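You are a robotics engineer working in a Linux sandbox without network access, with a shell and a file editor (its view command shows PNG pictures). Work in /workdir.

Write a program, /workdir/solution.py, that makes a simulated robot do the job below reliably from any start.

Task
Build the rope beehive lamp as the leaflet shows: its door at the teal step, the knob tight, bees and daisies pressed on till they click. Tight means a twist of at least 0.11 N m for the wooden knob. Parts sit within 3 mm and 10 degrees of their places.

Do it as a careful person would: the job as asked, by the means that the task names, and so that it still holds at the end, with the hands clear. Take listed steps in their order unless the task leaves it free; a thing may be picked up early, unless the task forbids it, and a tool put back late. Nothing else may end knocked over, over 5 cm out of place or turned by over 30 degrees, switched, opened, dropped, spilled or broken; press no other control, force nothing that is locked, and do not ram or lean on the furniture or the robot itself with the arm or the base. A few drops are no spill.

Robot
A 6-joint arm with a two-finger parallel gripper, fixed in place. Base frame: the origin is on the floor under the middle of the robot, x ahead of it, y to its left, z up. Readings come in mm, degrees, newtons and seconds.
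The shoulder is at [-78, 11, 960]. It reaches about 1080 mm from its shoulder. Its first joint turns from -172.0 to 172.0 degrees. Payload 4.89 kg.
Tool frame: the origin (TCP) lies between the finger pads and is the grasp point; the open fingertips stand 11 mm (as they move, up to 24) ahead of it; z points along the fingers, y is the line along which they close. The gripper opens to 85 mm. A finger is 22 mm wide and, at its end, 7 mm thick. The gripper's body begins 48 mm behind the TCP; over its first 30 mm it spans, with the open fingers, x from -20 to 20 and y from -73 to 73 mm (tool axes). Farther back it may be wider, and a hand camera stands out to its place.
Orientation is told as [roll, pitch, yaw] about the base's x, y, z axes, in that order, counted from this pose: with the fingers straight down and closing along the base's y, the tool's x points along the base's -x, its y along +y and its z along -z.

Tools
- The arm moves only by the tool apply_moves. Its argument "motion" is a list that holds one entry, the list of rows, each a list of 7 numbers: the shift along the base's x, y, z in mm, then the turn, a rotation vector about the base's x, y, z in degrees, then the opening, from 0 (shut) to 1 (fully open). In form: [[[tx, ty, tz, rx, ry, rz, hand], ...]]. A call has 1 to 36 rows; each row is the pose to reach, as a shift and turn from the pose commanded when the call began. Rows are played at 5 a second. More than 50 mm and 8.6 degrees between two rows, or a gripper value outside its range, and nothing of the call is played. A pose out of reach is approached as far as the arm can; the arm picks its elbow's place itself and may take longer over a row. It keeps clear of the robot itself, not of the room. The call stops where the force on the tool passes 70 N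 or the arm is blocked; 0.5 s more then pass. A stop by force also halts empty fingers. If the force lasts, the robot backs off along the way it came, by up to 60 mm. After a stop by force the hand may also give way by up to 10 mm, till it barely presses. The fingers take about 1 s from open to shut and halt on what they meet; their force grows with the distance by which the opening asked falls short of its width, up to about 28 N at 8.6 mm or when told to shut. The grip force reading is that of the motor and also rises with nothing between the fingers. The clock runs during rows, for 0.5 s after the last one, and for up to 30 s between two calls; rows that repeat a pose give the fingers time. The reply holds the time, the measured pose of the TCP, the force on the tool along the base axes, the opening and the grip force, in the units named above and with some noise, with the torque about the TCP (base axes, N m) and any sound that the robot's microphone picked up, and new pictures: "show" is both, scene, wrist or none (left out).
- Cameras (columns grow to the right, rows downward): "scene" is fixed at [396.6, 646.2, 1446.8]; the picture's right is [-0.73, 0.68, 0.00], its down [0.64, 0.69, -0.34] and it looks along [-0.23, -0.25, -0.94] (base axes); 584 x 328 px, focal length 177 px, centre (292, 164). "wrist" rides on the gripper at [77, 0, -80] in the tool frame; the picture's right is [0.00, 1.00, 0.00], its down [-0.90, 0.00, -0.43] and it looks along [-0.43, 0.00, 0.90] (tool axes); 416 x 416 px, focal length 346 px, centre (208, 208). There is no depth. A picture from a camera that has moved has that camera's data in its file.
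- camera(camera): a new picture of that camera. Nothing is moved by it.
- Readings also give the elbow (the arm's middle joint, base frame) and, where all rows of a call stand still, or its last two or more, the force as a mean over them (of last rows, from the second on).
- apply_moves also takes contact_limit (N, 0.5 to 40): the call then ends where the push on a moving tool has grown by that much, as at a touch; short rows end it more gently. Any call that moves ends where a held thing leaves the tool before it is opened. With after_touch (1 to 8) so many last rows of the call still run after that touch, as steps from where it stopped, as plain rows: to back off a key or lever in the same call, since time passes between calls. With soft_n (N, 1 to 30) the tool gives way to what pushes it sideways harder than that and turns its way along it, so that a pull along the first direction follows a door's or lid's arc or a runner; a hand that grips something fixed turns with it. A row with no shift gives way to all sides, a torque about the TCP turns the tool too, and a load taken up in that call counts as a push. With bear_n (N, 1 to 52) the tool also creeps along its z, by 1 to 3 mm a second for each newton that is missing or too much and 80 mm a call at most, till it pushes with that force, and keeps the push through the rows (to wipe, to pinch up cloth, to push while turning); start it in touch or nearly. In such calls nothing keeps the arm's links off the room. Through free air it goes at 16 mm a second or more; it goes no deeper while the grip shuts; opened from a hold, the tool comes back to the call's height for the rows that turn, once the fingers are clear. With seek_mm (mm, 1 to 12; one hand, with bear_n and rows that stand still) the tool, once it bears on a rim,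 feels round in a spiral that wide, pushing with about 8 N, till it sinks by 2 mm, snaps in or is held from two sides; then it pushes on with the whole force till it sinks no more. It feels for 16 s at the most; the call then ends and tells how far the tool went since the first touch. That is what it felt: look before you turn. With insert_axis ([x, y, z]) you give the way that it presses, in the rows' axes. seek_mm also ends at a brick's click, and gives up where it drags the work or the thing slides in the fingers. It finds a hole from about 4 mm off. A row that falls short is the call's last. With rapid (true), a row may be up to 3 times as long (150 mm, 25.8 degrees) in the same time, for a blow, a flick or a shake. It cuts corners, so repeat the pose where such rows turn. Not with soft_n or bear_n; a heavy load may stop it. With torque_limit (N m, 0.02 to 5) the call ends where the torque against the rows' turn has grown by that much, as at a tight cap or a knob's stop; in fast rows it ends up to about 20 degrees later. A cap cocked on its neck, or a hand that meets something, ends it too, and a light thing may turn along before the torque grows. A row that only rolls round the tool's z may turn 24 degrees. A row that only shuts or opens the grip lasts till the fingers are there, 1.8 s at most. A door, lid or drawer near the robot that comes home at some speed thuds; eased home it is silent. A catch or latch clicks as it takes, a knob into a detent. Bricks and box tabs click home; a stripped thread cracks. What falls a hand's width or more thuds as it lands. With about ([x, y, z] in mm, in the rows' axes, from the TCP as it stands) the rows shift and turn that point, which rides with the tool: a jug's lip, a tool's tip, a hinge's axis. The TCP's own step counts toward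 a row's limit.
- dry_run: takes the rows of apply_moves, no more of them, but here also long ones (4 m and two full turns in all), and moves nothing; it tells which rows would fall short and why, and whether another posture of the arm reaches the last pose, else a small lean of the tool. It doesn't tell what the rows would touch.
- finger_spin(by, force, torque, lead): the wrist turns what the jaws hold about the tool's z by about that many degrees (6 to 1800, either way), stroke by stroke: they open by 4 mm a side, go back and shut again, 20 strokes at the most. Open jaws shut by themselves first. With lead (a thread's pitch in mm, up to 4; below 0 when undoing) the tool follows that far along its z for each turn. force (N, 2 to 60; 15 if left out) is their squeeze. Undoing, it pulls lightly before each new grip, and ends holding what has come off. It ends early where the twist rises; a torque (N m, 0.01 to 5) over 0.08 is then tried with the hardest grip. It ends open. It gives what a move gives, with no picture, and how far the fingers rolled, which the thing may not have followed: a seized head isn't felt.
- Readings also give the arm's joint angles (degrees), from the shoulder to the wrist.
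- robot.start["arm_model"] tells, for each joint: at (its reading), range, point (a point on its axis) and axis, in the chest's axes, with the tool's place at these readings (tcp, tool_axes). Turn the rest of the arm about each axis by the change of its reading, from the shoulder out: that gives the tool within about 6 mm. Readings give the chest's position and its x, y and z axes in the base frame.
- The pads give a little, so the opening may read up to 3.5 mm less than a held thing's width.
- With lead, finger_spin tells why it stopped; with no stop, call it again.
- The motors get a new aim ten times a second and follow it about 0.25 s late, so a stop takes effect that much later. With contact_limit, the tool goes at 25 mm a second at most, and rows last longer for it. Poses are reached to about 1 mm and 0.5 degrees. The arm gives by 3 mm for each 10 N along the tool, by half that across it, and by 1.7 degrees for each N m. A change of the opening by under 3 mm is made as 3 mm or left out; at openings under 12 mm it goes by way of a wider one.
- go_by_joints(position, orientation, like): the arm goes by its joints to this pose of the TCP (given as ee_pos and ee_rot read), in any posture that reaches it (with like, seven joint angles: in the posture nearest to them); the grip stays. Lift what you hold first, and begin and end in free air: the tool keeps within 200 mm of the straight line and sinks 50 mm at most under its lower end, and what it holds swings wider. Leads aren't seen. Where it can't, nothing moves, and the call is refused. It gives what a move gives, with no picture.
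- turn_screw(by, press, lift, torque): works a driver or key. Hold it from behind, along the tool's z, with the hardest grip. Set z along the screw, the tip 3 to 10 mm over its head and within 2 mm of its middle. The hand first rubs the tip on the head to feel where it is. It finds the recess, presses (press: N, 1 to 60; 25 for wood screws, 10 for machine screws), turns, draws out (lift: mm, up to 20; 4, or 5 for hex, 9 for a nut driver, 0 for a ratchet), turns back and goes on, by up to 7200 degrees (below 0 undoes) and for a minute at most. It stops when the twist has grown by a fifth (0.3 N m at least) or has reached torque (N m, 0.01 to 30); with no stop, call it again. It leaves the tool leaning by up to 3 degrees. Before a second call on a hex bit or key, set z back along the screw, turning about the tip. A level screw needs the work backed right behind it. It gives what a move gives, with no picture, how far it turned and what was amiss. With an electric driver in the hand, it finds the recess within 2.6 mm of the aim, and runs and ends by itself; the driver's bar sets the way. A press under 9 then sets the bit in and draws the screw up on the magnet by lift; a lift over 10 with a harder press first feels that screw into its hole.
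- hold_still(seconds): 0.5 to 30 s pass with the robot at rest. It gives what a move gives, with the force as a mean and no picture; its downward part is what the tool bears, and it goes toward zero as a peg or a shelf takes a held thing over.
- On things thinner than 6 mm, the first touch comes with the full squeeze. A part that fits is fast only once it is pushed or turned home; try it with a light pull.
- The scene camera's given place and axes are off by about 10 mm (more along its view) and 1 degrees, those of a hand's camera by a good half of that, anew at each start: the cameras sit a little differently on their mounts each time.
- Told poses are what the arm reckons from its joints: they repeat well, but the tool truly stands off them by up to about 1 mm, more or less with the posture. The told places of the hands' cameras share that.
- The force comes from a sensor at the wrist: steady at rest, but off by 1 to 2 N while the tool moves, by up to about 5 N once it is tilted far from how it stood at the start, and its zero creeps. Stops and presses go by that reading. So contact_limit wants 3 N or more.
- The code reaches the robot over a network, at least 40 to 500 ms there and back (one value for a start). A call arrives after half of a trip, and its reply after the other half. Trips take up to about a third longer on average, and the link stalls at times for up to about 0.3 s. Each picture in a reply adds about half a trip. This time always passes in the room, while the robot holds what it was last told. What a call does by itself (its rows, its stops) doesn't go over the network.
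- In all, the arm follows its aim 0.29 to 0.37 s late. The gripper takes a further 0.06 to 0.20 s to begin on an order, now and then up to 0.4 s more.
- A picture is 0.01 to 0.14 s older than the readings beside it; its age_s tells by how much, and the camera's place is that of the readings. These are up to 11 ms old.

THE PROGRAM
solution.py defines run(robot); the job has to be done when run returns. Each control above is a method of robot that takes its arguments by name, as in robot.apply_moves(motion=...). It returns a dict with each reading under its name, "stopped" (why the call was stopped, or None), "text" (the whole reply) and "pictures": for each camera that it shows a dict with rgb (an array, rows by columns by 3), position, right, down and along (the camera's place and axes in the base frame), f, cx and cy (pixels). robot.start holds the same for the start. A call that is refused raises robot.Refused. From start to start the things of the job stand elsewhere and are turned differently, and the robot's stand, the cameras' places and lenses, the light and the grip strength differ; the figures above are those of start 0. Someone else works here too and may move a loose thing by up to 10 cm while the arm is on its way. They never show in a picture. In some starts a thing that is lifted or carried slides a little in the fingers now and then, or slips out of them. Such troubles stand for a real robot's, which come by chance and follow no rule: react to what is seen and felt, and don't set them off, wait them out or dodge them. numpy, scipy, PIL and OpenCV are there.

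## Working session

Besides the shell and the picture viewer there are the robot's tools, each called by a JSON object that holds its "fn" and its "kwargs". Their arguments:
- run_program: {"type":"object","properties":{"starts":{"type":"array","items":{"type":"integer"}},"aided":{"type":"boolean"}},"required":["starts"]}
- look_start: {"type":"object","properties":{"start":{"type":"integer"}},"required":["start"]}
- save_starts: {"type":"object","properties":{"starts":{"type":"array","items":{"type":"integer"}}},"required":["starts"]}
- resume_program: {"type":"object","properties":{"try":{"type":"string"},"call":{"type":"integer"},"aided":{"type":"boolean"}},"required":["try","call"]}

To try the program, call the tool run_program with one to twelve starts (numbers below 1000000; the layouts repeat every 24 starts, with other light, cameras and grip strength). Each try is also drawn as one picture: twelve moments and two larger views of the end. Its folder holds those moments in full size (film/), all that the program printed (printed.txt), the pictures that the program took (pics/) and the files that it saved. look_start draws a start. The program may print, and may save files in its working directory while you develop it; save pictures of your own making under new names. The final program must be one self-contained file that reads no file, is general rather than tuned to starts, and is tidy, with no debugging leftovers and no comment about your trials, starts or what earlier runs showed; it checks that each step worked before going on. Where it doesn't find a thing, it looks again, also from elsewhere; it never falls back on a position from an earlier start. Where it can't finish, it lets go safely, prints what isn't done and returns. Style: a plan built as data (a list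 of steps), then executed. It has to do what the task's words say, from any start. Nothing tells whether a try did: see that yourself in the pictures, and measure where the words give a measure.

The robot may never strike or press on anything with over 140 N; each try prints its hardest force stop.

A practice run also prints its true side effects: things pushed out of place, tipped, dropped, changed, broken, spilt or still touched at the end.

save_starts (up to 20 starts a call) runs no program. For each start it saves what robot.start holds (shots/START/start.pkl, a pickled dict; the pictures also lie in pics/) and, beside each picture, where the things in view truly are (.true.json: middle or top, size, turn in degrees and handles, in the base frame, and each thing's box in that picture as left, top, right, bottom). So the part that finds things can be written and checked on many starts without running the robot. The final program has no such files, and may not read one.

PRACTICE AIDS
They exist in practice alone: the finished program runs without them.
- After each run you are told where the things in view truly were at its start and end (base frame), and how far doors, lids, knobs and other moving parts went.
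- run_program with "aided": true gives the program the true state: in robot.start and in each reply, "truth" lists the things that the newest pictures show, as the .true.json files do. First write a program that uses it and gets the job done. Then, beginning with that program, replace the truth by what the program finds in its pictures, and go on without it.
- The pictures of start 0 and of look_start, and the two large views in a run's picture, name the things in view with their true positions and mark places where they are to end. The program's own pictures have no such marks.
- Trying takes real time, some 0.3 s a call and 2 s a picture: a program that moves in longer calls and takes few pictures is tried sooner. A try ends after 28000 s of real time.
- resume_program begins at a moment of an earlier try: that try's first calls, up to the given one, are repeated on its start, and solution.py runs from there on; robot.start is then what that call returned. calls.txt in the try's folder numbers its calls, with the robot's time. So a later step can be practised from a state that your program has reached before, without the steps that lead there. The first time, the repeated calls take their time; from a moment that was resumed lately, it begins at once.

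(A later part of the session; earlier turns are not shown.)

```bash
cd /workdir && sed -n 520,1080p solution.py
```

```text
    busy = cv2.morphologyEx(cv2.blur(view.rgb[..., 2], (3, 3)), cv2.MORPH_GRADIENT, window)
    columns, rows = np.clip(pixels, 0, view.size - 1).astype(int).T
    return places[view.sees(pixels, 8) & (busy[rows, columns] > 0.3 * view.rgb[rows, columns, 2])]


def find_parts(view, level):
    """The parts that this view shows standing at this height."""
    places = busy_places(view, level)
    searches = [(ANY_COIL, [0], COILS[1:]), (PATTERNS[BEE], range(0, 360, 60), [BEE])]
    searches += [(PATTERNS[kind], [0], [kind]) for kind in (LIGHT, DAISY, KNOB)]
    found = []
    for pattern, yaws, kinds in searches if len(places) else ():
        scores = pattern.best(view, places, yaws)[0]
        found += [identify(view, kinds, places[index]) for index in peaks(places, scores, 0.6, 15, 10)]
    return [part for part in found if part]


def find_base(view, levels):
    """Looks for the base by its teal step, with its top near one of these heights. Gives its pose or None."""
    teal = (view.rgb[..., 2] - view.rgb[..., 0]) / (view.rgb.sum(-1) + 60)
    spots = np.max([cv2.GaussianBlur(teal, (0, 0), size) - cv2.GaussianBlur(teal, (0, 0), 3 * size)
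                    for size in (1.2, 3, 8)], 0)
    rows, columns = np.nonzero((spots == cv2.dilate(spots, np.ones((5, 5)))) & ~view.mask)
    pixels = np.c_[columns, rows].astype(float)
    pixels = pixels[peaks(pixels, spots[rows, columns], 0.0, 6, 40)]
    steps = np.vstack([view.on_level(pixels, level) for level in levels])
    yaws = np.arange(0, 360, 8)
    places = np.vstack([steps - STEP_Y * towards(yaw + 90) for yaw in yaws])
    scores = np.concatenate([BASE_PATTERN.likeness(view, chunk, yaw)
                             for chunk, yaw in zip(np.split(places, len(yaws)), yaws)])
    slack = (30, 30, 30 if len(levels) > 1 else 0.01, 0.01, 0.01, 10)
    best, merit = None, 1.15
    for index in peaks(places, scores, 0.4, 30, 12):
        size = view.focal * BASE_RADIUS / np.linalg.norm(places[index] - view.camera[:3, 3])
        reaches = [reach for reach in (20, 12, 8, 5, 3, 2) if reach < max(4, size / 6)]
        base, share = fit(view, BASE_OUTLINES[:2], flat(places[index], yaws[index // len(steps)]), slack, reaches)
        likeness = BASE_PATTERN.likeness(view, base[None, :3, 3], yaw_of(base))[0]
        if share + likeness > merit:
            best, merit = flat(base[:3, 3], yaw_of(base)), share + likeness
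    return best


# ---------------------------------------------------------------- finding a part that has fallen

# The ways a part may come to rest, as turns about its x axis.
RESTS = {"light": (0, 90, 135), "daisy": (0, 140, 180), "knob": (0, 90, 116, 180), "bee": (0, 90, 180, -90),
         "coil": (0, 20, 40)}
CUBE = np.stack(np.meshgrid(*[(-1.0, 0.0, 1.0)] * 3), -1).reshape(-1, 3)


def pieces_of(kind, x, y, z):
    """Which of these points lie in each coloured piece of a part."""
    radius = np.hypot(x, y)
    if kind is LIGHT:
        return [((radius < 14) & (z < 20), WHITE), (radius < np.interp(z, (20, 24, 32), (2.4, 3.9, 0.8), 0), GOLD)]
    if kind is DAISY:
        return [((radius < 16.8 + 2.2 * np.cos(10 * np.arctan2(y, x))) & (z < 3), WHITE),
                (radius < np.interp(z, (3, 11.4, 15), (7.5, 7.5, 5.1), 0), GOLD)]
    if kind is KNOB:
        return [(radius < np.interp(z, *KNOB_PROFILE.T[::-1]), WALNUT),
                ((radius < 3.5) & (z < 2), BLACK)]
    if kind is BEE:
        body = np.hypot(x / 15.9, y / 8.35) < np.interp(z, (9.9, 12.4, 14), (1, 0.8, 0.47), right=0)
        stripes = np.digitize(x, (-11, -6, -3, 5, 8, 12)) % 2 == 1
        wing_x, wing_y = x + 1.1, abs(y) - 4.86
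        wings = np.hypot((0.89 * wing_x - 0.45 * wing_y) / 7.55, (0.45 * wing_x + 0.89 * wing_y) / 3.6) < 1
        return [(body, BLACK), (body & stripes, GOLD), (wings & (z > 13), WHITE)]
    middle = kind.radius - ROPE_RADIUS
    door = (kind is DOOR) & (abs(x) < 20) & (y < 0)
    square = np.maximum(abs(x), abs(y))
    return [((square < HUB_HALF) | ((abs(y) < 4) & (abs(x) < middle)), BEECH), (square < HOLE_HALF, BLACK),
            ((np.hypot(radius - middle, z - ROPE_RADIUS) < ROPE_RADIUS) & ~door, ROPE)]


def bleach_base(view, base):
    """Gives the base's wood and bark the table's grey in a picture, so that what lies on them stands out."""
    pixels = view.project(carry(base, circle(90, count=64)))
    if view.sees(pixels).sum() < 8:
        return view
    wood = np.median(view.sample(pixels[None])[0][view.sees(pixels)], 0)
    relative = (view.rgb + 1) / wood
    top = view.cover(carry(base, circle(WOOD_RADIUS - 1, count=64)))
    rim = view.cover(carry(base, turned([(BASE_RADIUS + 1, 0), (BASE_RADIUS + 1, -BASE_HEIGHT)]))) & ~top
    bare = (top | rim) & (abs(np.log(relative[..., 2] / relative[..., 0])) < 0.14)
    view.rgb[bare] = relative[bare][:, :1] * wood / SLICE
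    view.rgb[rim & (relative[..., 0] < 0.55)] = wood / SLICE * SHADE
    return view


class Figure:
    """The coloured surface of a part, to be compared with pictures in any attitude."""

    def __init__(self, kind, plain=False):
        self.kind = kind
        self.pitch = 2.0 if kind.family == "coil" else 1.0
        # A coil is first sought as a plain ring, without its spokes and door.
        self.rough = Figure(kind, True) if kind.family == "coil" and not plain else self
        across = np.arange(-kind.radius, kind.radius, self.pitch)
        cells = np.stack(np.meshgrid(across, across, np.arange(0, kind.height, self.pitch), indexing="ij"), -1)
        cells += self.pitch / 2
        x, y, z = np.moveaxis(cells, -1, 0)
        colours = np.zeros(cells.shape)
        for inside, colour in pieces_of(kind, 0 * x, np.hypot(x, y), z) if plain else pieces_of(kind, x, y, z):
            colours[inside] = colour
        solid = colours.any(-1)
        skin = solid & ~ndimage.binary_erosion(solid)
        slopes = np.stack([ndimage.gaussian_filter(solid * -1.0, 1.2, order, mode="constant")
                           for order in np.eye(3, dtype=int)], -1)[skin]
        self.points, self.colours = cells[skin], colours[skin]
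        self.normals = slopes / (np.linalg.norm(slopes, axis=1, keepdims=True) + 1e-9)
        self.middle = np.array([0, 0, cells[solid][:, 2].mean()])

    def lowest(self, frame):
        return carry(frame, self.points)[:, 2].min()

    def resting(self, roll):
        """Its pose when rolled about its x axis and laid down with its middle over the origin."""
        frame = pose(turn=(roll, 0, 0))
        frame[:3, 3] = -np.r_[carry(frame, self.middle)[:2], self.lowest(frame) - self.pitch / 2]
        return frame

    def yaws(self, roll):
        """The turns on the table that are worth trying for one way to rest."""
        return range(0, 360, 30) if roll % 180 or self.kind in (BEE, DAISY) else (0,)

    def pattern(self, frame, eye, grain):
        """What it shows to an eye at this place, at points `grain` pitches apart."""
        points, size = carry(frame, self.points), grain * self.pitch
        axes = Rotation.align_vectors([eye - points.mean(0)], [(0, 0, 1)])[0].as_matrix()
        local = (points - eye) @ axes
        local[:, :2] *= local[:, 2].mean() / local[:, 2:]
        corner = local[:, :2].min(0) - 4 * size
        cells = ((local[:, :2] - corner) // size).astype(int)
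        nearest = np.full(cells.max(0) + 5, -1)
        order = np.argsort(local[:, 2])
        nearest[tuple(cells[order].T)] = order
        shown = nearest[nearest >= 0]
        light = 0.58 + 0.47 * self.normals[shown] @ frame[2, :3]
        distance = ndimage.distance_transform_edt(nearest < 0) * grain
        around = corner + (np.argwhere((distance > 0) & (distance < 4.5)) + 0.5) * size
        around = np.c_[around, np.full(len(around), local[:, 2].mean())] @ axes.T + eye
        return Pattern((points[shown], self.colours[shown] * light[:, None]), (around, SHADE))

    def match(self, views, frame, shifts, grain=2):
        """The best likeness among these shifts of a pose, and the shifted pose. The worst view counts by half."""
        scores = np.array([self.pattern(frame, view.camera[:3, 3], grain).likeness(view, shifts, 0) for view in views])
        scores = (scores.sum(0) - scores.min(0) / 2) / (len(views) - 0.5)
        return scores.max(), pose(shifts[scores.argmax()]) @ frame

    def search(self, view, places):
        """The best likeness at each place, over the ways it may lie, and the pose that gives the best of all."""
        results = []
        for roll in RESTS[self.kind.family]:
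            rest = self.resting(roll)
            scores, yaws = self.rough.pattern(rest, np.array([0, 0, 400.0]), 3).best(view, places, self.yaws(roll))
            results.append((scores, flat(places[scores.argmax()], yaws[scores.argmax()]) @ rest))
        return np.max([scores for scores, _ in results], 0), max(results, key=lambda result: result[0].max())[1]

    def refine(self, views, frame):
        """Shifts and turns a pose till it suits the views best. Gives the likeness and the pose."""
        for step, grain in ((4, 2), (4, 2), (3, 2), (2, 2), (2, 1.5), (1.5, 1.5), (1, 1.5), (0.7, 1.5)):
            about = pose(carry(frame, self.middle))
            turns = np.vstack([np.zeros(3), np.eye(3), -np.eye(3)]) * np.degrees(step / self.kind.radius)
            score, frame = max((self.match(views, about @ pose(turn=turn) @ inv(about) @ frame, step * CUBE, grain)
                                for turn in turns), key=lambda result: result[0])
        return score, frame

    def best_of(self, views, guesses, floor):
        """Refines the most promising of these poses. Gives the likeness and the pose of the best over the floor."""
        starts = sorted((self.match(views, guess, 1.5 * CUBE) for guess in guesses), key=lambda start: -start[0])
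        return max((self.refine(views, frame) for _, frame in starts[:4]),
                   key=lambda result: result[0] + 0.02 * min(0, self.lowest(result[1]) + 3 - floor))

    def locate(self, views, places):
        """Finds the part at one of these places as the first view sees them, at any height and in any attitude."""
        frame = self.search(views[0], places)[1]
        ray = views[0].camera[:3, 3] - frame[:3, 3]
        shifts = np.vstack([grid(ray * rise / ray[2], 3, 3) for rise in range(-64, 65, 4)])
        middle = carry(self.rough.match(views, frame, shifts, 3)[1], self.middle)
        guesses = [flat(middle, yaw) @ pose(turn=(roll, 0, 0)) @ pose(-self.middle)
                   for roll in RESTS[self.kind.family] for yaw in self.yaws(roll)]
        score, frame = self.rough.best_of(views, guesses, places[0, 2])
        if self.rough is not self:
            guesses = [frame @ flat((0, 0, 0), yaw) for yaw in range(0, 360, 10)]
            score, frame = self.best_of(views, guesses, places[0, 2])
        return Part(self.kind, frame, score)


FIGURES = {kind: Figure(kind) for kind in PATTERNS}


# ---------------------------------------------------------------- the arm

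FULL_OPENING = 85.0
PALM_DEPTH = 48.0
INNER_RADIUS = ((50, 330), (330, 440))      # heights of the wrist over the shoulder, and how near it may come there


class Arm:
    """Moves the tool and remembers the last readings."""

    def __init__(self, robot):
        self.robot = robot
        self.grip = 1.0
        self.sounds = ""
        self.hold = 0.0         # the least opening at which the fingers still have their part; 0 without one
        self.note(robot.start)
        self.aim = self.tool
        self.mount = inv(self.tool) @ camera_of(robot.start["pictures"]["wrist"])
        model = robot.start["arm_model"]
        points, axes = np.array(model["point"]), np.array(model["axis"])
        tcp, along = np.array(model["tcp"]), np.array(model["tool_axes"])[2]
        self.shoulder = np.array(robot.start["chest position"]) + points[0]
        self.hand_length = (tcp - points[5]) @ along
        self.wrist_length = abs((tcp - points[5]) @ axes[5])
        self.offset = abs((tcp - points[0]) @ axes[1])
        self.span = sum(np.linalg.norm(np.cross(points[b] - points[a], axes[1])) for a, b in ((1, 3), (3, 4)))
        self.roll_limit = model["range"][6][1] - 4

    def note(self, reply):
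        self.reply = reply
        self.tool = pose(reply["ee_pos"]) @ pose(turn=Rotation.from_euler(
            "xyz", reply["ee_rot"], degrees=True).as_rotvec(degrees=True)) @ hand((0, 0, 0), 0)
        self.opening = reply["opening"]
        self.sounds += "".join(line for line in reply["text"].splitlines() if line.startswith("heard"))
        return reply

    def call(self, control, **arguments):
        try:
            return getattr(self.robot, control)(**arguments)
        except self.robot.Refused as refusal:
            raise Trouble(f"the robot refused a call: {refusal}") from refusal

    def wrist(self, tool):
        return tool[:3, 3] - self.hand_length * tool[:3, 2]

    def posture(self, tool):
        """The first joint's angle, the last joint's angle and the stretch left in the arm at a pose."""
        wrist = self.wrist(tool) - self.shoulder
        swing = bearing(wrist) - np.degrees(np.arcsin(min(1, self.offset / np.hypot(*wrist[:2]))))
        outward = np.cross(tool[:3, 2], towards(swing + 90))
        outward /= np.linalg.norm(outward)
        wrist = wrist - self.wrist_length * outward
        roll = np.degrees(np.arctan2(tool[:3, 1] @ outward, -tool[:3, 0] @ outward))
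        return swing, roll, self.span - np.hypot(wrist @ towards(swing), wrist[2])

    def crowding(self, tool):
        """How much too near the robot a pose is for the elbow to keep clear of the body."""
        wrist = self.wrist(tool) - self.shoulder
        return max(0.0, np.interp(wrist[2], *INNER_RADIUS) - np.hypot(*wrist[:2]))

    def reaches(self, tool, margin=10.0):
        _, roll, stretch = self.posture(tool)
        return stretch > margin and abs(roll) < self.roll_limit and not self.crowding(tool)

    def within_reach(self, tool, margin=10.0):
        """The pose itself, or the nearest one that is neither too near the robot nor too far from it."""
        outward = towards(bearing(self.wrist(tool) - self.shoulder))
        tool = pose(self.crowding(tool) * outward) @ tool
        for _ in range(200):
            if self.posture(tool)[2] > margin:
                break
            tool = pose(-2 * outward) @ tool
        return tool

    def way(self, start, goal, pace):
        """Poses along the straight line as far as it is in reach, turning the way that the last joint allows."""
        (swing_0, roll_0, _), (swing_1, roll_1, _) = self.posture(start), self.posture(goal)
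        spin = wrap(swing_1 - swing_0) - (roll_1 - roll_0)
        rest = turn_of(flat((0, 0, 0), -spin) @ goal @ inv(start))
        shift = goal[:3, 3] - start[:3, 3]
        nearest = apart(np.linspace(self.wrist(start), self.wrist(goal)), self.shoulder).min()
        pace *= min(1, nearest / INNER_RADIUS[1][1]) ** 2
        count = int(np.ceil(max(np.linalg.norm(shift) / pace, (abs(spin) + np.linalg.norm(rest)) / 8, 1)))
        poses = []
        for share in np.arange(1, count + 1) / count:
            step = flat((0, 0, 0), spin * share) @ pose(turn=rest * share) @ start
            step[:3, 3] = start[:3, 3] + shift * share
            poses.append(self.within_reach(step, 3))
        return poses

    def play(self, poses, **options):
        """Plays these poses as the rows of one call, and keeps track of the commanded pose."""
        rows = [[*(step[:3, 3] - self.aim[:3, 3]), *turn_of(step @ inv(self.aim)), self.grip]
                for step in poses]
        stopped = self.note(self.call("apply_moves", motion=[np.array(rows).tolist()], **options))["stopped"]
        self.aim = self.tool if stopped or "bear_n" in options else poses[-1]
        if "left the tool" in (stopped or "") or self.opening < self.hold:
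            self.hold = 0.0
            raise Trouble("the part slipped out of the fingers")
        return stopped

    def move(self, *goals, pace=45.0):
        """Goes through free air by way of these poses and comes to rest at the last."""
        poses = []
        for goal in goals:
            poses += self.way(poses[-1] if poses else self.aim, goal, pace)
        while poses:
            count = 30
            while count > 1 and max(np.linalg.norm(turn_of(step @ inv(self.aim))) for step in poses[:count]) > 165:
                count -= 1
            rows, poses = poses[:count], poses[count:]
            stopped = self.play(rows if poses else rows + rows[-1:] * 2)
            if stopped:
                raise Trouble(f"a move was stopped: {stopped}")
        # The joints have some play, so a reading corrects the reckoned command only in part.
        miss = inv(self.aim) @ self.tool
        if np.linalg.norm(miss[:3, 3]) > 5:
            self.aim = self.tool
            raise Trouble("a move fell short")
        self.aim = self.aim @ pose(0.3 * miss[:3, 3], 0.3 * turn_of(miss))

    def feel(self, goal, limit=4.0, pace=2.0):
        """Goes slowly to a pose; tells whether a touch ended the move."""
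        poses = self.way(self.aim, goal, pace)
        while poses:
            rows, poses = poses[:33], poses[33:]
            if self.play(rows if poses else rows + rows[-1:] * 2, contact_limit=limit):
                return True
        return False

    def set_opening(self, opening):
        if opening > self.opening:
            self.hold = 0.0
        self.grip = float(np.clip(opening / FULL_OPENING, 0, 1))
        self.play([self.aim] * 3)

    def spin(self, **options):
        """Turns what the fingers hold; they end open."""
        reply = self.note(self.call("finger_spin", **options))
        self.aim, self.grip = self.tool, self.opening / FULL_OPENING
        return reply

    def twist(self):
        """The torque about the upright axis, as a mean of readings at rest."""
        return np.mean([self.note(self.call("hold_still", seconds=0.5))["wrist_torque"][2] for _ in range(3)])

    def look(self, camera="wrist"):
        picture = self.call("camera", camera=camera)["pictures"][camera]
        return View(picture, self.tool, self.mount, self.opening) if camera == "wrist" else View(picture)

    def hand_points(self, opening):
        """Points on the undersides of the fingers, the gripper's body and the camera, in the tool's frame."""
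        span = 60 + 13 * opening / FULL_OPENING
        blocks = [*finger_blocks(opening),
                  ((-20, -span, -78), (20, span, -PALM_DEPTH)),
                  ((-40, -45, -150), (40, 45, -88)),
                  (self.mount[:3, 3] - (26, 28, 40), self.mount[:3, 3] + (26, 28, 12))]
        return np.array([(x, y, high[2]) for low, high in blocks
                         for x in np.linspace(low[0], high[0], int((high[0] - low[0]) / 8) + 2)
                         for y in np.linspace(low[1], high[1], int((high[1] - low[1]) / 8) + 2)])


def beside(points, pillars):
    """The level distances from points to upright cylinders, given as (x, y, radius, top)."""
    return apart(points[..., None, :], pillars) - pillars[:, 2]


def clearances(points, pillars):
    """How near these points come to each of the cylinders."""
    return np.maximum(beside(points, pillars), points[:, 2:] - pillars[:, 3]).min(0)


def lift_needed(points, pillars, margins):
    """How far these points must rise to pass over the cylinders."""
    return np.where(beside(points, pillars) < margins, pillars[:, 3] + margins - points[:, 2:], -np.inf).max()


# ---------------------------------------------------------------- knowing the table

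TRAVEL_HEIGHT = 215.0       # of the TCP over the table, clear of the finished lamp
SURVEY_HEIGHT = 300.0
SURVEY = [(230, 0), (230, 240), (60, 210), (40, -210), (230, -240), (60, -420), (230, -460), (230, 460), (60, 420),
          (360, 200), (360, -200), (60, 0), (-120, 280), (-120, -280)]    # from the base: nearer, and to the left
# Tool poses for the calibration: turn, lean, and the TCP's place from the base (ahead, left, up).
FAR_LOOKS = [(0, 0, -110, 90, 230), (0, 0, -110, -90, 230), (-50, 22, -170, 0, 190), (-100, 0, -20, 0, 220),
             (25, 22, -150, 0, 190), (80, 0, -60, 0, 220)]
NEAR_LOOKS = [(70, 0, -60, 0, 110), (-70, 0, -60, 0, 110)]


def body_of(kind):
    """Points on a cylinder round the part."""
    return turned([(kind.radius, 0), (kind.radius, kind.height)])


def pillar_of(kind, frame):
    """The upright cylinder round a standing part, as (x, y, radius, top)."""
    return (*frame[:2, 3], kind.radius, frame[2, 3] + kind.height)


def middle_of(part):
    return carry(part.frame, FIGURES[part.kind].middle)


class Lookout:
    """Keeps track of the base and the loose parts, and takes the hand camera to them."""

    def __init__(self, robot):
        self.arm = Arm(robot)
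        self.base = None
        self.table = None       # its height
        self.ground = None      # the edges of the patch of it on which things were found
        self.loose = []
        self.done = []

    def outward(self, place):
        """The direction from the robot to a place."""
        return bearing(place - self.arm.shoulder)

    def past_base(self, places):
        """How much farther from the robot places are than the base, behind which the leaflet stands."""
        return apart(places, self.arm.shoulder) - apart(self.base[:3, 3], self.arm.shoulder)

    def off_ground(self, places):
        """How far places lie outside the known patch of the table."""
        return (places[:, :2] @ self.ground[:, :2].T + self.ground[:, 2]).max(1)

    def on_ground(self, places):
        """Those places that lie on the known patch of the table and this side of the leaflet."""
        return places[np.maximum(self.off_ground(places), self.past_base(places)) < 0]

    def seat(self, step):
        return self.base @ pose(step.seat)

    def fitted_pillars(self):
        """The parts that have been fitted, as upright cylinders."""
        return [pillar_of(step.kind, self.seat(step)) for step in self.done]

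    def lamp_pillars(self, post=True):
        """The lamp as it stands, as upright cylinders."""
        tops = [((0, 0, 0), BASE_RADIUS), *[((x, y, z + PIN_HEIGHT), 4) for x, y, z in STEMS]]
        tops += [((0, 0, STUD_HEIGHT), 8.5)] if post else []
        return [np.insert(carry(self.base, top), 2, radius) for top, radius in tops] + self.fitted_pillars()

    def pillars(self, without=None, post=True):
        """The things on the table as upright cylinders."""
        return np.array(self.lamp_pillars(post)
                        + [pillar_of(part.kind, part.frame) for part in self.loose if part is not without])

    def fine_pillars(self, place):
        """The table, the lamp, and the tops of the loose parts near a place as many thin cylinders."""
        tops = [carry(part.frame, FIGURES[part.kind].points[FIGURES[part.kind].normals[:, 2] > 0][::9])
                for part in self.loose if apart(part.frame[:3, 3], place) < 140 + part.kind.radius]
        return np.array([(0, 0, np.inf, self.table - 6), *self.lamp_pillars(),
                         *[(x, y, 2, z + 1) for top in tops for x, y, z in top]])

    def overhead(self, tool, height=TRAVEL_HEIGHT):
        return self.arm.within_reach(raised(tool, self.table + height - tool[2, 3]))

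    def travel(self, tool, height=TRAVEL_HEIGHT):
        """Takes the hand up and across to above this pose."""
        here = self.arm.aim
        rise = [self.overhead(here)] if here[2, 3] < self.table + TRAVEL_HEIGHT - 5 else []
        self.arm.move(*rise, self.overhead(tool, height))

    def hover(self, place):
        self.travel(hand(place, self.outward(place)))

    def open_up(self):
        """Raises the hand and takes the fingers out of the camera's way."""
        self.travel(self.arm.aim)
        self.arm.set_opening(FULL_OPENING)

    def viewpoint(self, target, heading, distance):
        """The tool pose that puts a point in the middle of the hand camera's picture."""
        return self.arm.within_reach(hand(target, heading) @ pose(-carry(self.arm.mount, (0, 0, distance))))

    def fly(self, tool):
        """Goes to a high pose, rising first and sinking last."""
        level = max(self.arm.aim[2, 3], tool[2, 3] + 80)
        self.arm.move(*[self.arm.within_reach(raised(end, level - end[2, 3])) for end in (self.arm.aim, tool)], tool)

    def seek_base(self):
        """Finds the base in any picture, swinging the arm round if need be, and confirms it from above."""
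        arm = self.arm
        home = arm.aim
        for swing in (0, 30, -30, -60, 60, 90, -90):
            about = pose(arm.shoulder, (0, 0, swing)) @ pose(-arm.shoulder)
            if abs(arm.posture(home)[0] + swing) > 165:
                continue
            arm.move(home)
            arm.move(about @ home)
            for camera in ("scene", "wrist"):
                view = arm.look(camera)
                guess = find_base(view, np.arange(400, min(view.camera[2, 3], home[2, 3]) - 100, 20))
                if guess is None or arm.posture(hand(guess[:3, 3], 0))[2] < -50:
                    continue
                self.fly(self.viewpoint(guess[:3, 3], self.outward(guess[:3, 3]), 380))
                base = find_base(arm.look(), guess[2, 3] + np.arange(-60, 61, 10))
                if base is not None:
                    return base
                self.fly(home)
        raise Trouble("the base is not to be seen")

    def measure_base(self):
        """Looks at the base from several sides to calibrate the hand camera and fix the table's height."""
        arm = self.arm
        for _ in range(3):
            base, mount, views = self.seek_base(), arm.mount, []
            ahead = self.outward(base[:3, 3])
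            for looks in (FAR_LOOKS, NEAR_LOOKS):
                for turn, lean, *place in looks:
                    tool = arm.within_reach(flat(base[:3, 3], ahead + turn) @ hand(place, 0, lean))
                    arm.move(*[raised(end, 60) for end in (arm.aim, tool) if end[2, 3] < base[2, 3] + 150], tool)
                    views.append(arm.look())
                mount, base, miss = calibrate(views, mount, base)
                if miss > 0.9:
                    break
            else:
                arm.mount, self.base, self.table = mount, base, base[2, 3] - BASE_HEIGHT
                return
        raise Trouble("the views of the base do not agree")

    def track_base(self, view, guess):
        """Brings the base's pose up to date from a picture; tells whether it stands about as guessed."""
        seats = [step.seat[:2] for step in self.done]
        outlines = BASE_OUTLINES + [outline for outline, centre in zip(SOCKET_OUTLINES + PEG_OUTLINES, SOCKETS + PEGS)
                                    if centre not in seats]
        for step in self.done:
            view.hide(carry(guess @ pose(step.seat), body_of(step.kind)))
        base, share = max((fit(view, outlines, guess @ flat((0, 0, 0), turn), reaches=(12, 8, 5, 3, 2))
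                           for turn in (0, -5, 5)), key=lambda result: result[1])
        change = inv(self.base) @ base
        found = share > (0.5 if np.linalg.norm(change[:3, 3]) < 2 and abs(yaw_of(change)) < 2 else 0.68)
        if found:
            self.base = flat(base[:3, 3], yaw_of(base))
        return found

    def refind_base(self):
        """Looks for the base from above, after it may have been moved."""
        middle = self.base[:3, 3]
        for turn, distance in ((0, 380), (-50, 400), (50, 400)):
            self.travel(self.viewpoint(middle, self.outward(middle) + turn, distance), distance - 80)
            view = self.arm.look()
            guesses = (find_base(view, [middle[2]]), self.base)
            if any(self.track_base(view, guess) for guess in guesses if guess is not None):
                return
        raise Trouble("the base is not to be seen")

    def look_past(self, pillars):
        """A picture from the hand camera, with these things masked."""
        view = self.arm.look()
        for x, y, radius, top in pillars:
            view.hide(turned([(radius, self.table), (radius, top)], (x, y)))
        return view

    def scan(self):
        """Brings the list of loose parts up to date from a picture; gives those that it shows."""
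        view = self.look_past(self.lamp_pillars())
        seen = []
        for part in sorted(find_parts(view, self.table), key=lambda part: -part.merit):
            rivals = [other for other in self.loose if other.kind is not part.kind and other.merit > part.merit]
            if all(gap(part.frame, other.frame) > 14 for other in seen + rivals):
                seen.append(part)
        missed = [part for part in self.loose if all(gap(part.frame, other.frame) > 14 for other in seen)]
        self.loose = seen + [part for part in missed if gap(part.frame, view.camera) > 200
                             or not view.sees(view.project(carry(part.frame, body_of(part.kind))), 15).all()
                             or any(gap(part.frame, other.frame) < other.kind.radius - part.kind.radius / 2
                                    for other in seen if other.kind is not part.kind)]
        return seen
```

```bash
cd /workdir && sed -n 1080,1420p solution.py
```

```text
    def survey_poses(self):
        distance = apart(self.base[:3, 3], self.arm.shoulder)
        for back, side in SURVEY:
            heading = self.outward(self.base[:3, 3]) + np.degrees(side / distance)
            yield hand(self.arm.shoulder + (distance - back) * towards(heading), heading)

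    def survey(self, wanted):
        """Looks over the table till all these kinds of parts are listed."""
        self.open_up()
        for tool in self.survey_poses():
            self.travel(tool, SURVEY_HEIGHT)
            self.scan()
            listed = [part.kind for part in self.loose]
            if all(listed.count(kind) >= wanted.count(kind) for kind in wanted):
                return

    def take_stock(self, wanted):
        self.measure_base()
        self.survey(wanted)
        places = [*carry(self.base, circle(BASE_RADIUS)), *[part.frame[:3, 3] for part in self.loose]]
        self.ground = ConvexHull(np.array(places)[:, :2]).equations

    def unlisted(self, places, tried=()):
        """Those places at which no listed part stands, and which have not been tried."""
        for place in [part.frame[:3, 3] for part in self.loose] + list(tried):
            places = places[apart(places, place) > 16]
        return places

    def examine(self, kind, place):
        """Looks from three sides for a part that lies anyhow near a place. Gives it, or None."""
        past_lamp = 0.9 * (apart(place, self.base[:3, 3]) < 200) * towards(bearing(self.base[:3, 3] - place))
        heading = bearing(towards(self.outward(place)) + past_lamp)
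        views = []
        for turn in (0, 50, -50):
            tool = self.viewpoint(place, heading + turn, 330 if self.past_base(place) < 70 else 420)
            self.travel(tool, tool[2, 3] - self.table)
            views.append(bleach_base(self.arm.look(), self.base))
        part = FIGURES[kind].locate(views, self.unlisted(grid(place, 42, 3)))
        points = carry(part.frame, FIGURES[kind].points)
        on_base = apart(points, self.base[:3, 3]) < BASE_RADIUS - 12
        sunk = (np.where(on_base, self.base[2, 3] - SOCKET_DEPTH, self.table) - points[:, 2]).max()
        part.frame = raised(part.frame, max(sunk + 0.5, 0))
        others = self.loose + [Part(step.kind, self.seat(step)) for step in self.done]
        known = any(np.linalg.norm(middle_of(other) - middle_of(part)) < 11 for other in others)
        borne = sunk < 6 and (sunk > -22 or gap(part.frame, self.base) < BASE_RADIUS)
        return part if part.merit > (0.45 if kind.family == "coil" else 0.62) and borne and not known else None

    def hunt(self, kind, near):
        """Looks for a part that is not on the list, first round a place and then all over the table."""
        coil, tried = kind.family == "coil", []
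        self.open_up()
        tools = [self.viewpoint(near, self.outward(near), 420), *self.survey_poses()]
        for least, tool in product((0.48, 0.38) if coil else (0.58, 0.45), tools):
            self.travel(tool, SURVEY_HEIGHT)
            view = bleach_base(self.look_past([] if coil else self.fitted_pillars()), self.base)
            places = self.unlisted(busy_places(view, self.table, 6 if coil else 3), tried)
            places = places[(self.off_ground(places) < np.where(self.past_base(places) < 100, 150, 30))
                            | (apart(places, near) < 125)]
            if not len(places):
                continue
            scores = FIGURES[kind].search(view, places)[0] + 0.1 * (apart(places, near) < 100)
            for index in peaks(places, scores, least, 30, 2):
                tried.append(places[index])
                part = self.examine(kind, places[index])
                if part:
                    return part
        return None


# ---------------------------------------------------------------- handling parts

CARRY_HEIGHT = 20.0
LEAN_RANGE = (-58.0, 15.0)  # near the table; the hand camera limits the second
ANY_WAY = np.arange(0, 360, 15.0)
# The room kept for the leaflet just beyond the base: a frame in the middle of its leaning face, and a half width.
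LEAFLET, LEAFLET_HALF = pose((0, 224, 101), (54, 0, 0)), 130.0
# Where a tipped part is gripped: the height over its underside, and its width there.
GIRTHS = {LIGHT: (10, 28), KNOB: (11, 28), DAISY: (1.5, 37), BEE: (6, 32), TOP: (8, 57), NARROW: (8, 77)}


@dataclass
class Grip:
    """A part in the fingers."""
    kind: Kind
    frame: np.ndarray           # in the tool's frame
    gape: float
    seen: np.ndarray = None     # its pose in the tool's frame by the last picture alone


@dataclass
class Way:
    """A way to grip a part that lies badly."""
    tool: np.ndarray
    widths: tuple               # that the pads may meet, the least first
    gape: float
    drawback: float


def grasp_of(kind, heading, lean):
    """The tool's pose in the frame of the part that it grips."""
    return hand((0, 0, kind.tips + 5), heading, lean) @ pose((0, 0, 5 - tip_reach(kind.width)))


def grasp_headings(kind):
    return ANY_WAY if kind in (LIGHT, DAISY, KNOB, TOP) else (0.0, 180.0)


def rope_grasps(kind, gape):
    """Tool poses in a coil's frame that pinch its rope, each with the inner finger's room to the hub and spokes."""
    finger = kind.radius - ROPE_RADIUS - gape / 2 - 12
    for side in ANY_WAY:
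        along, across, _ = abs(towards(side))
        room = min(finger - HUB_HALF * (along + across), (finger + 4) * across - 11 * along - 4)
        if room > 3 and (kind is not DOOR or abs(wrap(side + 90)) > 38):
            spot = (kind.radius - ROPE_RADIUS) * towards(side) + (0, 0, ROPE_RADIUS)
            for heading in (side + 90, side - 90):
                for lean in (0, 8, 16):
                    yield pose(spot, -lean * towards(side - 90)) @ hand((0, 0, 0), heading) @ pose((0, 0, -19.5)), room
                for lean in (20, 32):
                    yield hand(spot, heading, lean) @ pose((0, 0, -22)), room


def tipped_grasps(part):
    """Tool poses that pinch a tipped part along the axis about which it has to be turned."""
    height, width = GIRTHS[part.kind]
    middle = carry(part.frame, (0, 0, height))
    room = middle[2] - FIGURES[part.kind].lowest(part.frame) - 1
    for angle in (0, 180) if part.kind is BEE else range(0, 360, 10):
        axis = part.frame[:3, :3] @ towards(angle)
        slope = np.degrees(np.arcsin(axis[2]))
        for lean in (-15, 0, 8, 15) if abs(slope) < (30 if part.kind is BEE else 10) else ():
            tool = flat(middle, bearing(axis) - 90) @ pose(turn=(slope, 0, 0)) @ hand((0, 0, 0), 0, lean)
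            depth = min(8, (room - 11 * abs(tool[2, 0])) / abs(tool[2, 2]))
            yield tool @ pose((0, 0, depth - tip_reach(width)))


def nook_grasps(part):
    """Tool poses that pinch a small part from any side, each with the width that it meets at first."""
    points = carry(part.frame, FIGURES[part.kind].points) - middle_of(part)
    for heading in ANY_WAY:
        across = points @ towards(heading + 90)
        middle = middle_of(part) + towards(heading + 90) * (across.max() + across.min()) / 2
        for lean in (0, 15, -12, -24, -36):
            tool = hand(middle, heading, lean) @ pose((-5 * np.sign(lean), 0, 0))
            depth = min(4, (-points[:, 2].min() - 2 - 6 * abs(tool[2, 0])) / abs(tool[2, 2]))
            yield tool @ pose((0, 0, depth - tip_reach(np.ptp(across)))), np.ptp(across) + 1


def righting_lean(frame):
    """The tool's lean at which a part, with this pose in the tool's frame, stands upright."""
    return wrap(np.degrees(np.arctan2(-frame[0, 2], -frame[2, 2])) + 20) - 20


def ways_to_lift(part):
    """The grasps for a part that lies anyhow."""
    kind = part.kind
    for heading in grasp_headings(kind):
        for lean in (0, 8, -8, 16):
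            yield Way(part.frame @ grasp_of(kind, heading, lean), (kind.width,), kind.gape, abs(lean))
    gape = 30 if kind.radius > 50 else 26
    for grasp, room in rope_grasps(kind, gape):
        yield Way(part.frame @ grasp, (2 * ROPE_RADIUS,), gape, 220 - tilt_of(grasp) + 3 * max(0, 9 - room))
    for tool in tipped_grasps(part) if kind in GIRTHS and tilt_of(part.frame) > 25 else ():
        width, lean = GIRTHS[kind][1], righting_lean(inv(tool) @ part.frame)
        yield Way(tool, (width,), min(width + 12, FULL_OPENING), 20 + 0.5 * abs(lean - np.clip(lean, *LEAN_RANGE)))
    for tool, width in nook_grasps(part) if kind.family != "coil" else ():
        yield Way(tool, (min(kind.width, kind.height), width), width + 7, 130)


def alike(a, b):
    """Whether two tool poses are much the same."""
    return gap(a, b) < 12 and np.linalg.norm(turn_of(a @ inv(b))) < 20


def landing_of(held):
    """The tool's pose that sets the held part down at the origin as near upright as can be, and its lean."""
    if tilt_of(held.frame) > 145:
        return inv(held.frame), 0.0
    lean = float(np.clip(righting_lean(held.frame), *LEAN_RANGE))
    points = carry(hand((0, 0, 0), 0, lean) @ held.frame, FIGURES[held.kind].points)
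    return hand(-np.r_[points.mean(0)[:2], points[:, 2].min()], 0, lean), lean


class Handler(Lookout):
    """Takes parts, carries them, and sets right those that lie badly."""

    def __init__(self, robot):
        super().__init__(robot)
        self.held = None
        self.failed = []        # grasps that did not work
        self.lead = None        # where the part that is wanted was last seen, till the fingers have it

    def cost(self, tool, points, pillars):
        """How awkward a pose is: out of reach, close to things or the leaflet, or like a grasp that has failed."""
        if not (self.arm.reaches(tool) and self.arm.reaches(raised(tool, 45))):
            return np.inf
        leaflet = flat(self.base[:3, 3], self.outward(self.base[:3, 3]) - 90) @ LEAFLET
        across, _, before = carry(inv(leaflet) @ tool, points).T
        rooms = (clearances(carry(tool, points), pillars).min(),
                 max(np.maximum(abs(across) - LEAFLET_HALF, before).min(), -3))
        return (sum(max(0, 8 - room) ** 2 for room in rooms) + 0.02 * max(0, 500 - gap(tool @ self.arm.mount, leaflet))
                + 0.01 * abs(self.arm.posture(tool)[1]) + 150 * sum(alike(tool, other) for other in self.failed))

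    def close_on(self, tool, name, widths, squeeze):
        """Feels its way down to a grasp and shuts the fingers."""
        arm = self.arm
        if arm.feel(tool, 5, 4):
            if np.linalg.norm((arm.tool - tool)[:3, 3]) > 2.5:
                raise Trouble(f"the fingers met something beside the {name}")
            arm.move(arm.aim @ pose((0, 0, -1)))
        arm.set_opening(squeeze)
        if not max(widths[0] - 4, squeeze + 0.7) < arm.opening < widths[-1] + 4:
            raise Trouble(f"the fingers missed the {name}")
        arm.hold = widths[0] - 5

    def let_go(self):
        self.arm.set_opening(min(self.held.gape, self.arm.opening + 10))
        self.held = None

    def ease_up(self, height):
        """Lifts the held part by feel, and lets it go rather than lift something else with it."""
        name = self.held.kind.name
        if self.arm.feel(raised(self.arm.aim, height), 6, 3):
            self.let_go()
            raise Trouble(f"the {name} is caught")

    def detour(self, start, goal, pillars):
        """A place to pass through, so that the held part goes round other things rather than over them."""
        middle = (start + goal) / 2
        places = np.vstack([middle, self.on_ground(grid(middle, 200, 20))])
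        costs = 0
        for end in (start, goal):
            paths = end + np.linspace(0, 1, 25)[:, None, None] * (places - end)
            crossed = (beside(paths, pillars) < self.held.kind.radius + 12).sum(-1)
            costs += apart(places, end) * (1 + 4 * crossed.mean(0))
        return places[costs.argmin()]

    def route(self, start, via, goal):
        """Poses by way of a place; the hand has finished turning by the time it comes over the base."""
        places = np.vstack([np.linspace(a, b, int(apart(a, b) / 20) + 1, endpoint=False)
                            for a, b in ((start[:3, 3], via), (via, goal[:3, 3]))])
        outside = (apart(places, self.base[:3, 3]) > BASE_RADIUS).sum() or len(places)
        turning, route = self.arm.way(start, goal, 2), [start]
        for count, place in enumerate(places[1:], 1):
            tool = turning[int(min(count / outside, 1) * (len(turning) - 1))]
            tool = flat((0, 0, 0), self.outward(place) - self.outward(tool[:3, 3])) @ tool
            tool[:3, 3] = place
            route += self.arm.way(route[-1], tool, 30)
        return route + self.arm.way(route[-1], goal, 30)

    def carry_to(self, goal):
        """Carries the held part to a pose, no higher than the things on the way call for."""
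        arm, start, pillars = self.arm, self.arm.aim, self.pillars()
        route = self.route(start, self.detour(start[:3, 3], goal[:3, 3], pillars), goal)
        points = np.vstack([arm.hand_points(arm.opening), carry(self.held.frame, body_of(self.held.kind))])
        margins = np.append(np.clip(clearances(carry(goal, points), pillars) - 2, 6, 12), CARRY_HEIGHT)
        pillars = np.vstack([pillars, (0, 0, np.inf, self.table)])
        levels = np.array([tool[2, 3] + lift_needed(carry(tool, points), pillars, margins) for tool in route])
        levels[[0, -1]] = np.maximum(levels[[0, -1]], (start[2, 3], goal[2, 3]))
        rows = np.arange(len(route))
        levels = (levels - 20 * np.maximum(abs(rows - rows[:, None]) - 1, 0)).max(1)
        arm.move(*[arm.within_reach(raised(tool, level - tool[2, 3]), 3) for tool, level in zip(route, levels)], goal)

    def put_down(self):
        """Sets the held part down on a free spot some way from here; gives the spot."""
        arm, pillars = self.arm, self.pillars()
        landing, lean = landing_of(self.held)
        spots = self.on_ground(grid(np.r_[self.base[:2, 3], self.table], 600, 15))
        distances = apart(spots, arm.aim[:3, 3])
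        merits = (np.minimum(beside(spots, pillars).min(1) - self.held.kind.radius, 35)
                  - 0.03 * distances - 25 * (distances < 2 * self.held.kind.radius))
        points = arm.hand_points(self.held.gape)
        choices = []
        for index in peaks(spots, merits, -np.inf, 30, 10):
            for yaw in ANY_WAY:
                tool = flat(spots[index], yaw) @ landing
                cost = self.cost(tool, points, pillars) - 3 * merits[index]
                cost += 0.02 * np.linalg.norm(turn_of(tool @ inv(arm.aim)))
                if lean < -20:
                    # A leaning hand keeps its wrist to one side, away from the lamp, the leaflet and the table.
                    wrist = arm.wrist(tool)
                    cost += 100 * abs(tool[:3, 2] @ towards(self.outward(wrist))) + 1000 * (self.past_base(wrist) > 0)
                    cost += 5 * max(0, 230 - apart(wrist, self.base[:3, 3]))
                choices.append((cost, tool, spots[index]))
        cost, tool, spot = min(choices, key=lambda choice: choice[0])
        erect = raised(tool, 25) @ pose(turn=(0, lean, 0))
        self.carry_to(raised(erect, 15 * (lean != 0)))
        arm.move(raised(tool, 20))
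        arm.feel(raised(tool, -8), 3.5, 2)
        arm.move(raised(arm.aim, 1))
        self.let_go()
        arm.move(arm.aim @ pose((0, 0, -35)), raised(erect, 50))
        return spot

    def relocate(self, part):
        """Takes a part however it lies and sets it on a free spot, upright or nearer to that. Gives the spot."""
        arm, kind = self.arm, part.kind
        self.loose, self.lead = [other for other in self.loose if other is not part], middle_of(part)
        pillars = self.fine_pillars(part.frame[:3, 3])
        ways = [way for way in ways_to_lift(part) if tilt_of(way.tool) > 135]
        costs = [self.cost(way.tool, arm.hand_points(way.gape), pillars) + way.drawback - 0.5 * tilt_of(way.tool)
                 for way in ways]
        if not ways or min(costs) == np.inf:
            raise Trouble(f"the {kind.name} is out of reach")
        way = ways[np.argmin(costs)]
        self.failed.append(way.tool)
        self.travel(way.tool @ pose((0, 0, -40)))
        arm.set_opening(way.gape)
        if arm.feel(way.tool @ pose((0, 0, -40)), 5, 5):
            raise Trouble("the hand met something on its way down")
        self.close_on(way.tool, kind.name, way.widths, way.widths[0] - (2.5 if kind is LIGHT else 4.5))
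        self.held, self.lead = Grip(kind, inv(way.tool) @ part.frame, way.gape), None
        self.ease_up(6)
        self.failed.pop()
        return self.put_down()

    def retrieve(self, kind, near):
        """Finds a part that went astray near a place, and sees to it that it stands on the table."""
        self.loose = [part for part in self.loose if part.kind is not kind or apart(part.frame[:3, 3], near) > 25]
        for _ in range(5):
            self.lead = np.r_[near[:2], self.table]
            part = self.hunt(kind, self.lead)
            if part is None:
                return
            heights = carry(part.frame, circle(kind.radius))[:, 2] - self.table
            if tilt_of(part.frame) < 20 and heights.mean() < 4 and heights.max() < 8:
                return self.loose.append(Part(kind, flat(np.r_[part.frame[:2, 3], self.table], yaw_of(part.frame))))
            near = self.relocate(part)
        raise Trouble(f"the {kind.name} does not stand up")


# ---------------------------------------------------------------- building the lamp

SEARCH = [(0, 0), (1.3, 0), (-1.3, 0), (0, 1.3), (0, -1.3), (2.6, 0), (-2.6, 0), (4, 0), (-4, 0)]     # tool x, y
CRAMPED = 90.0              # the cost of a grasp beyond which the part is first moved to a free spot
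ATTEMPTS = 8


def entry_of(step):
    """How far over its seat a part first meets the socket, pin or post."""
```

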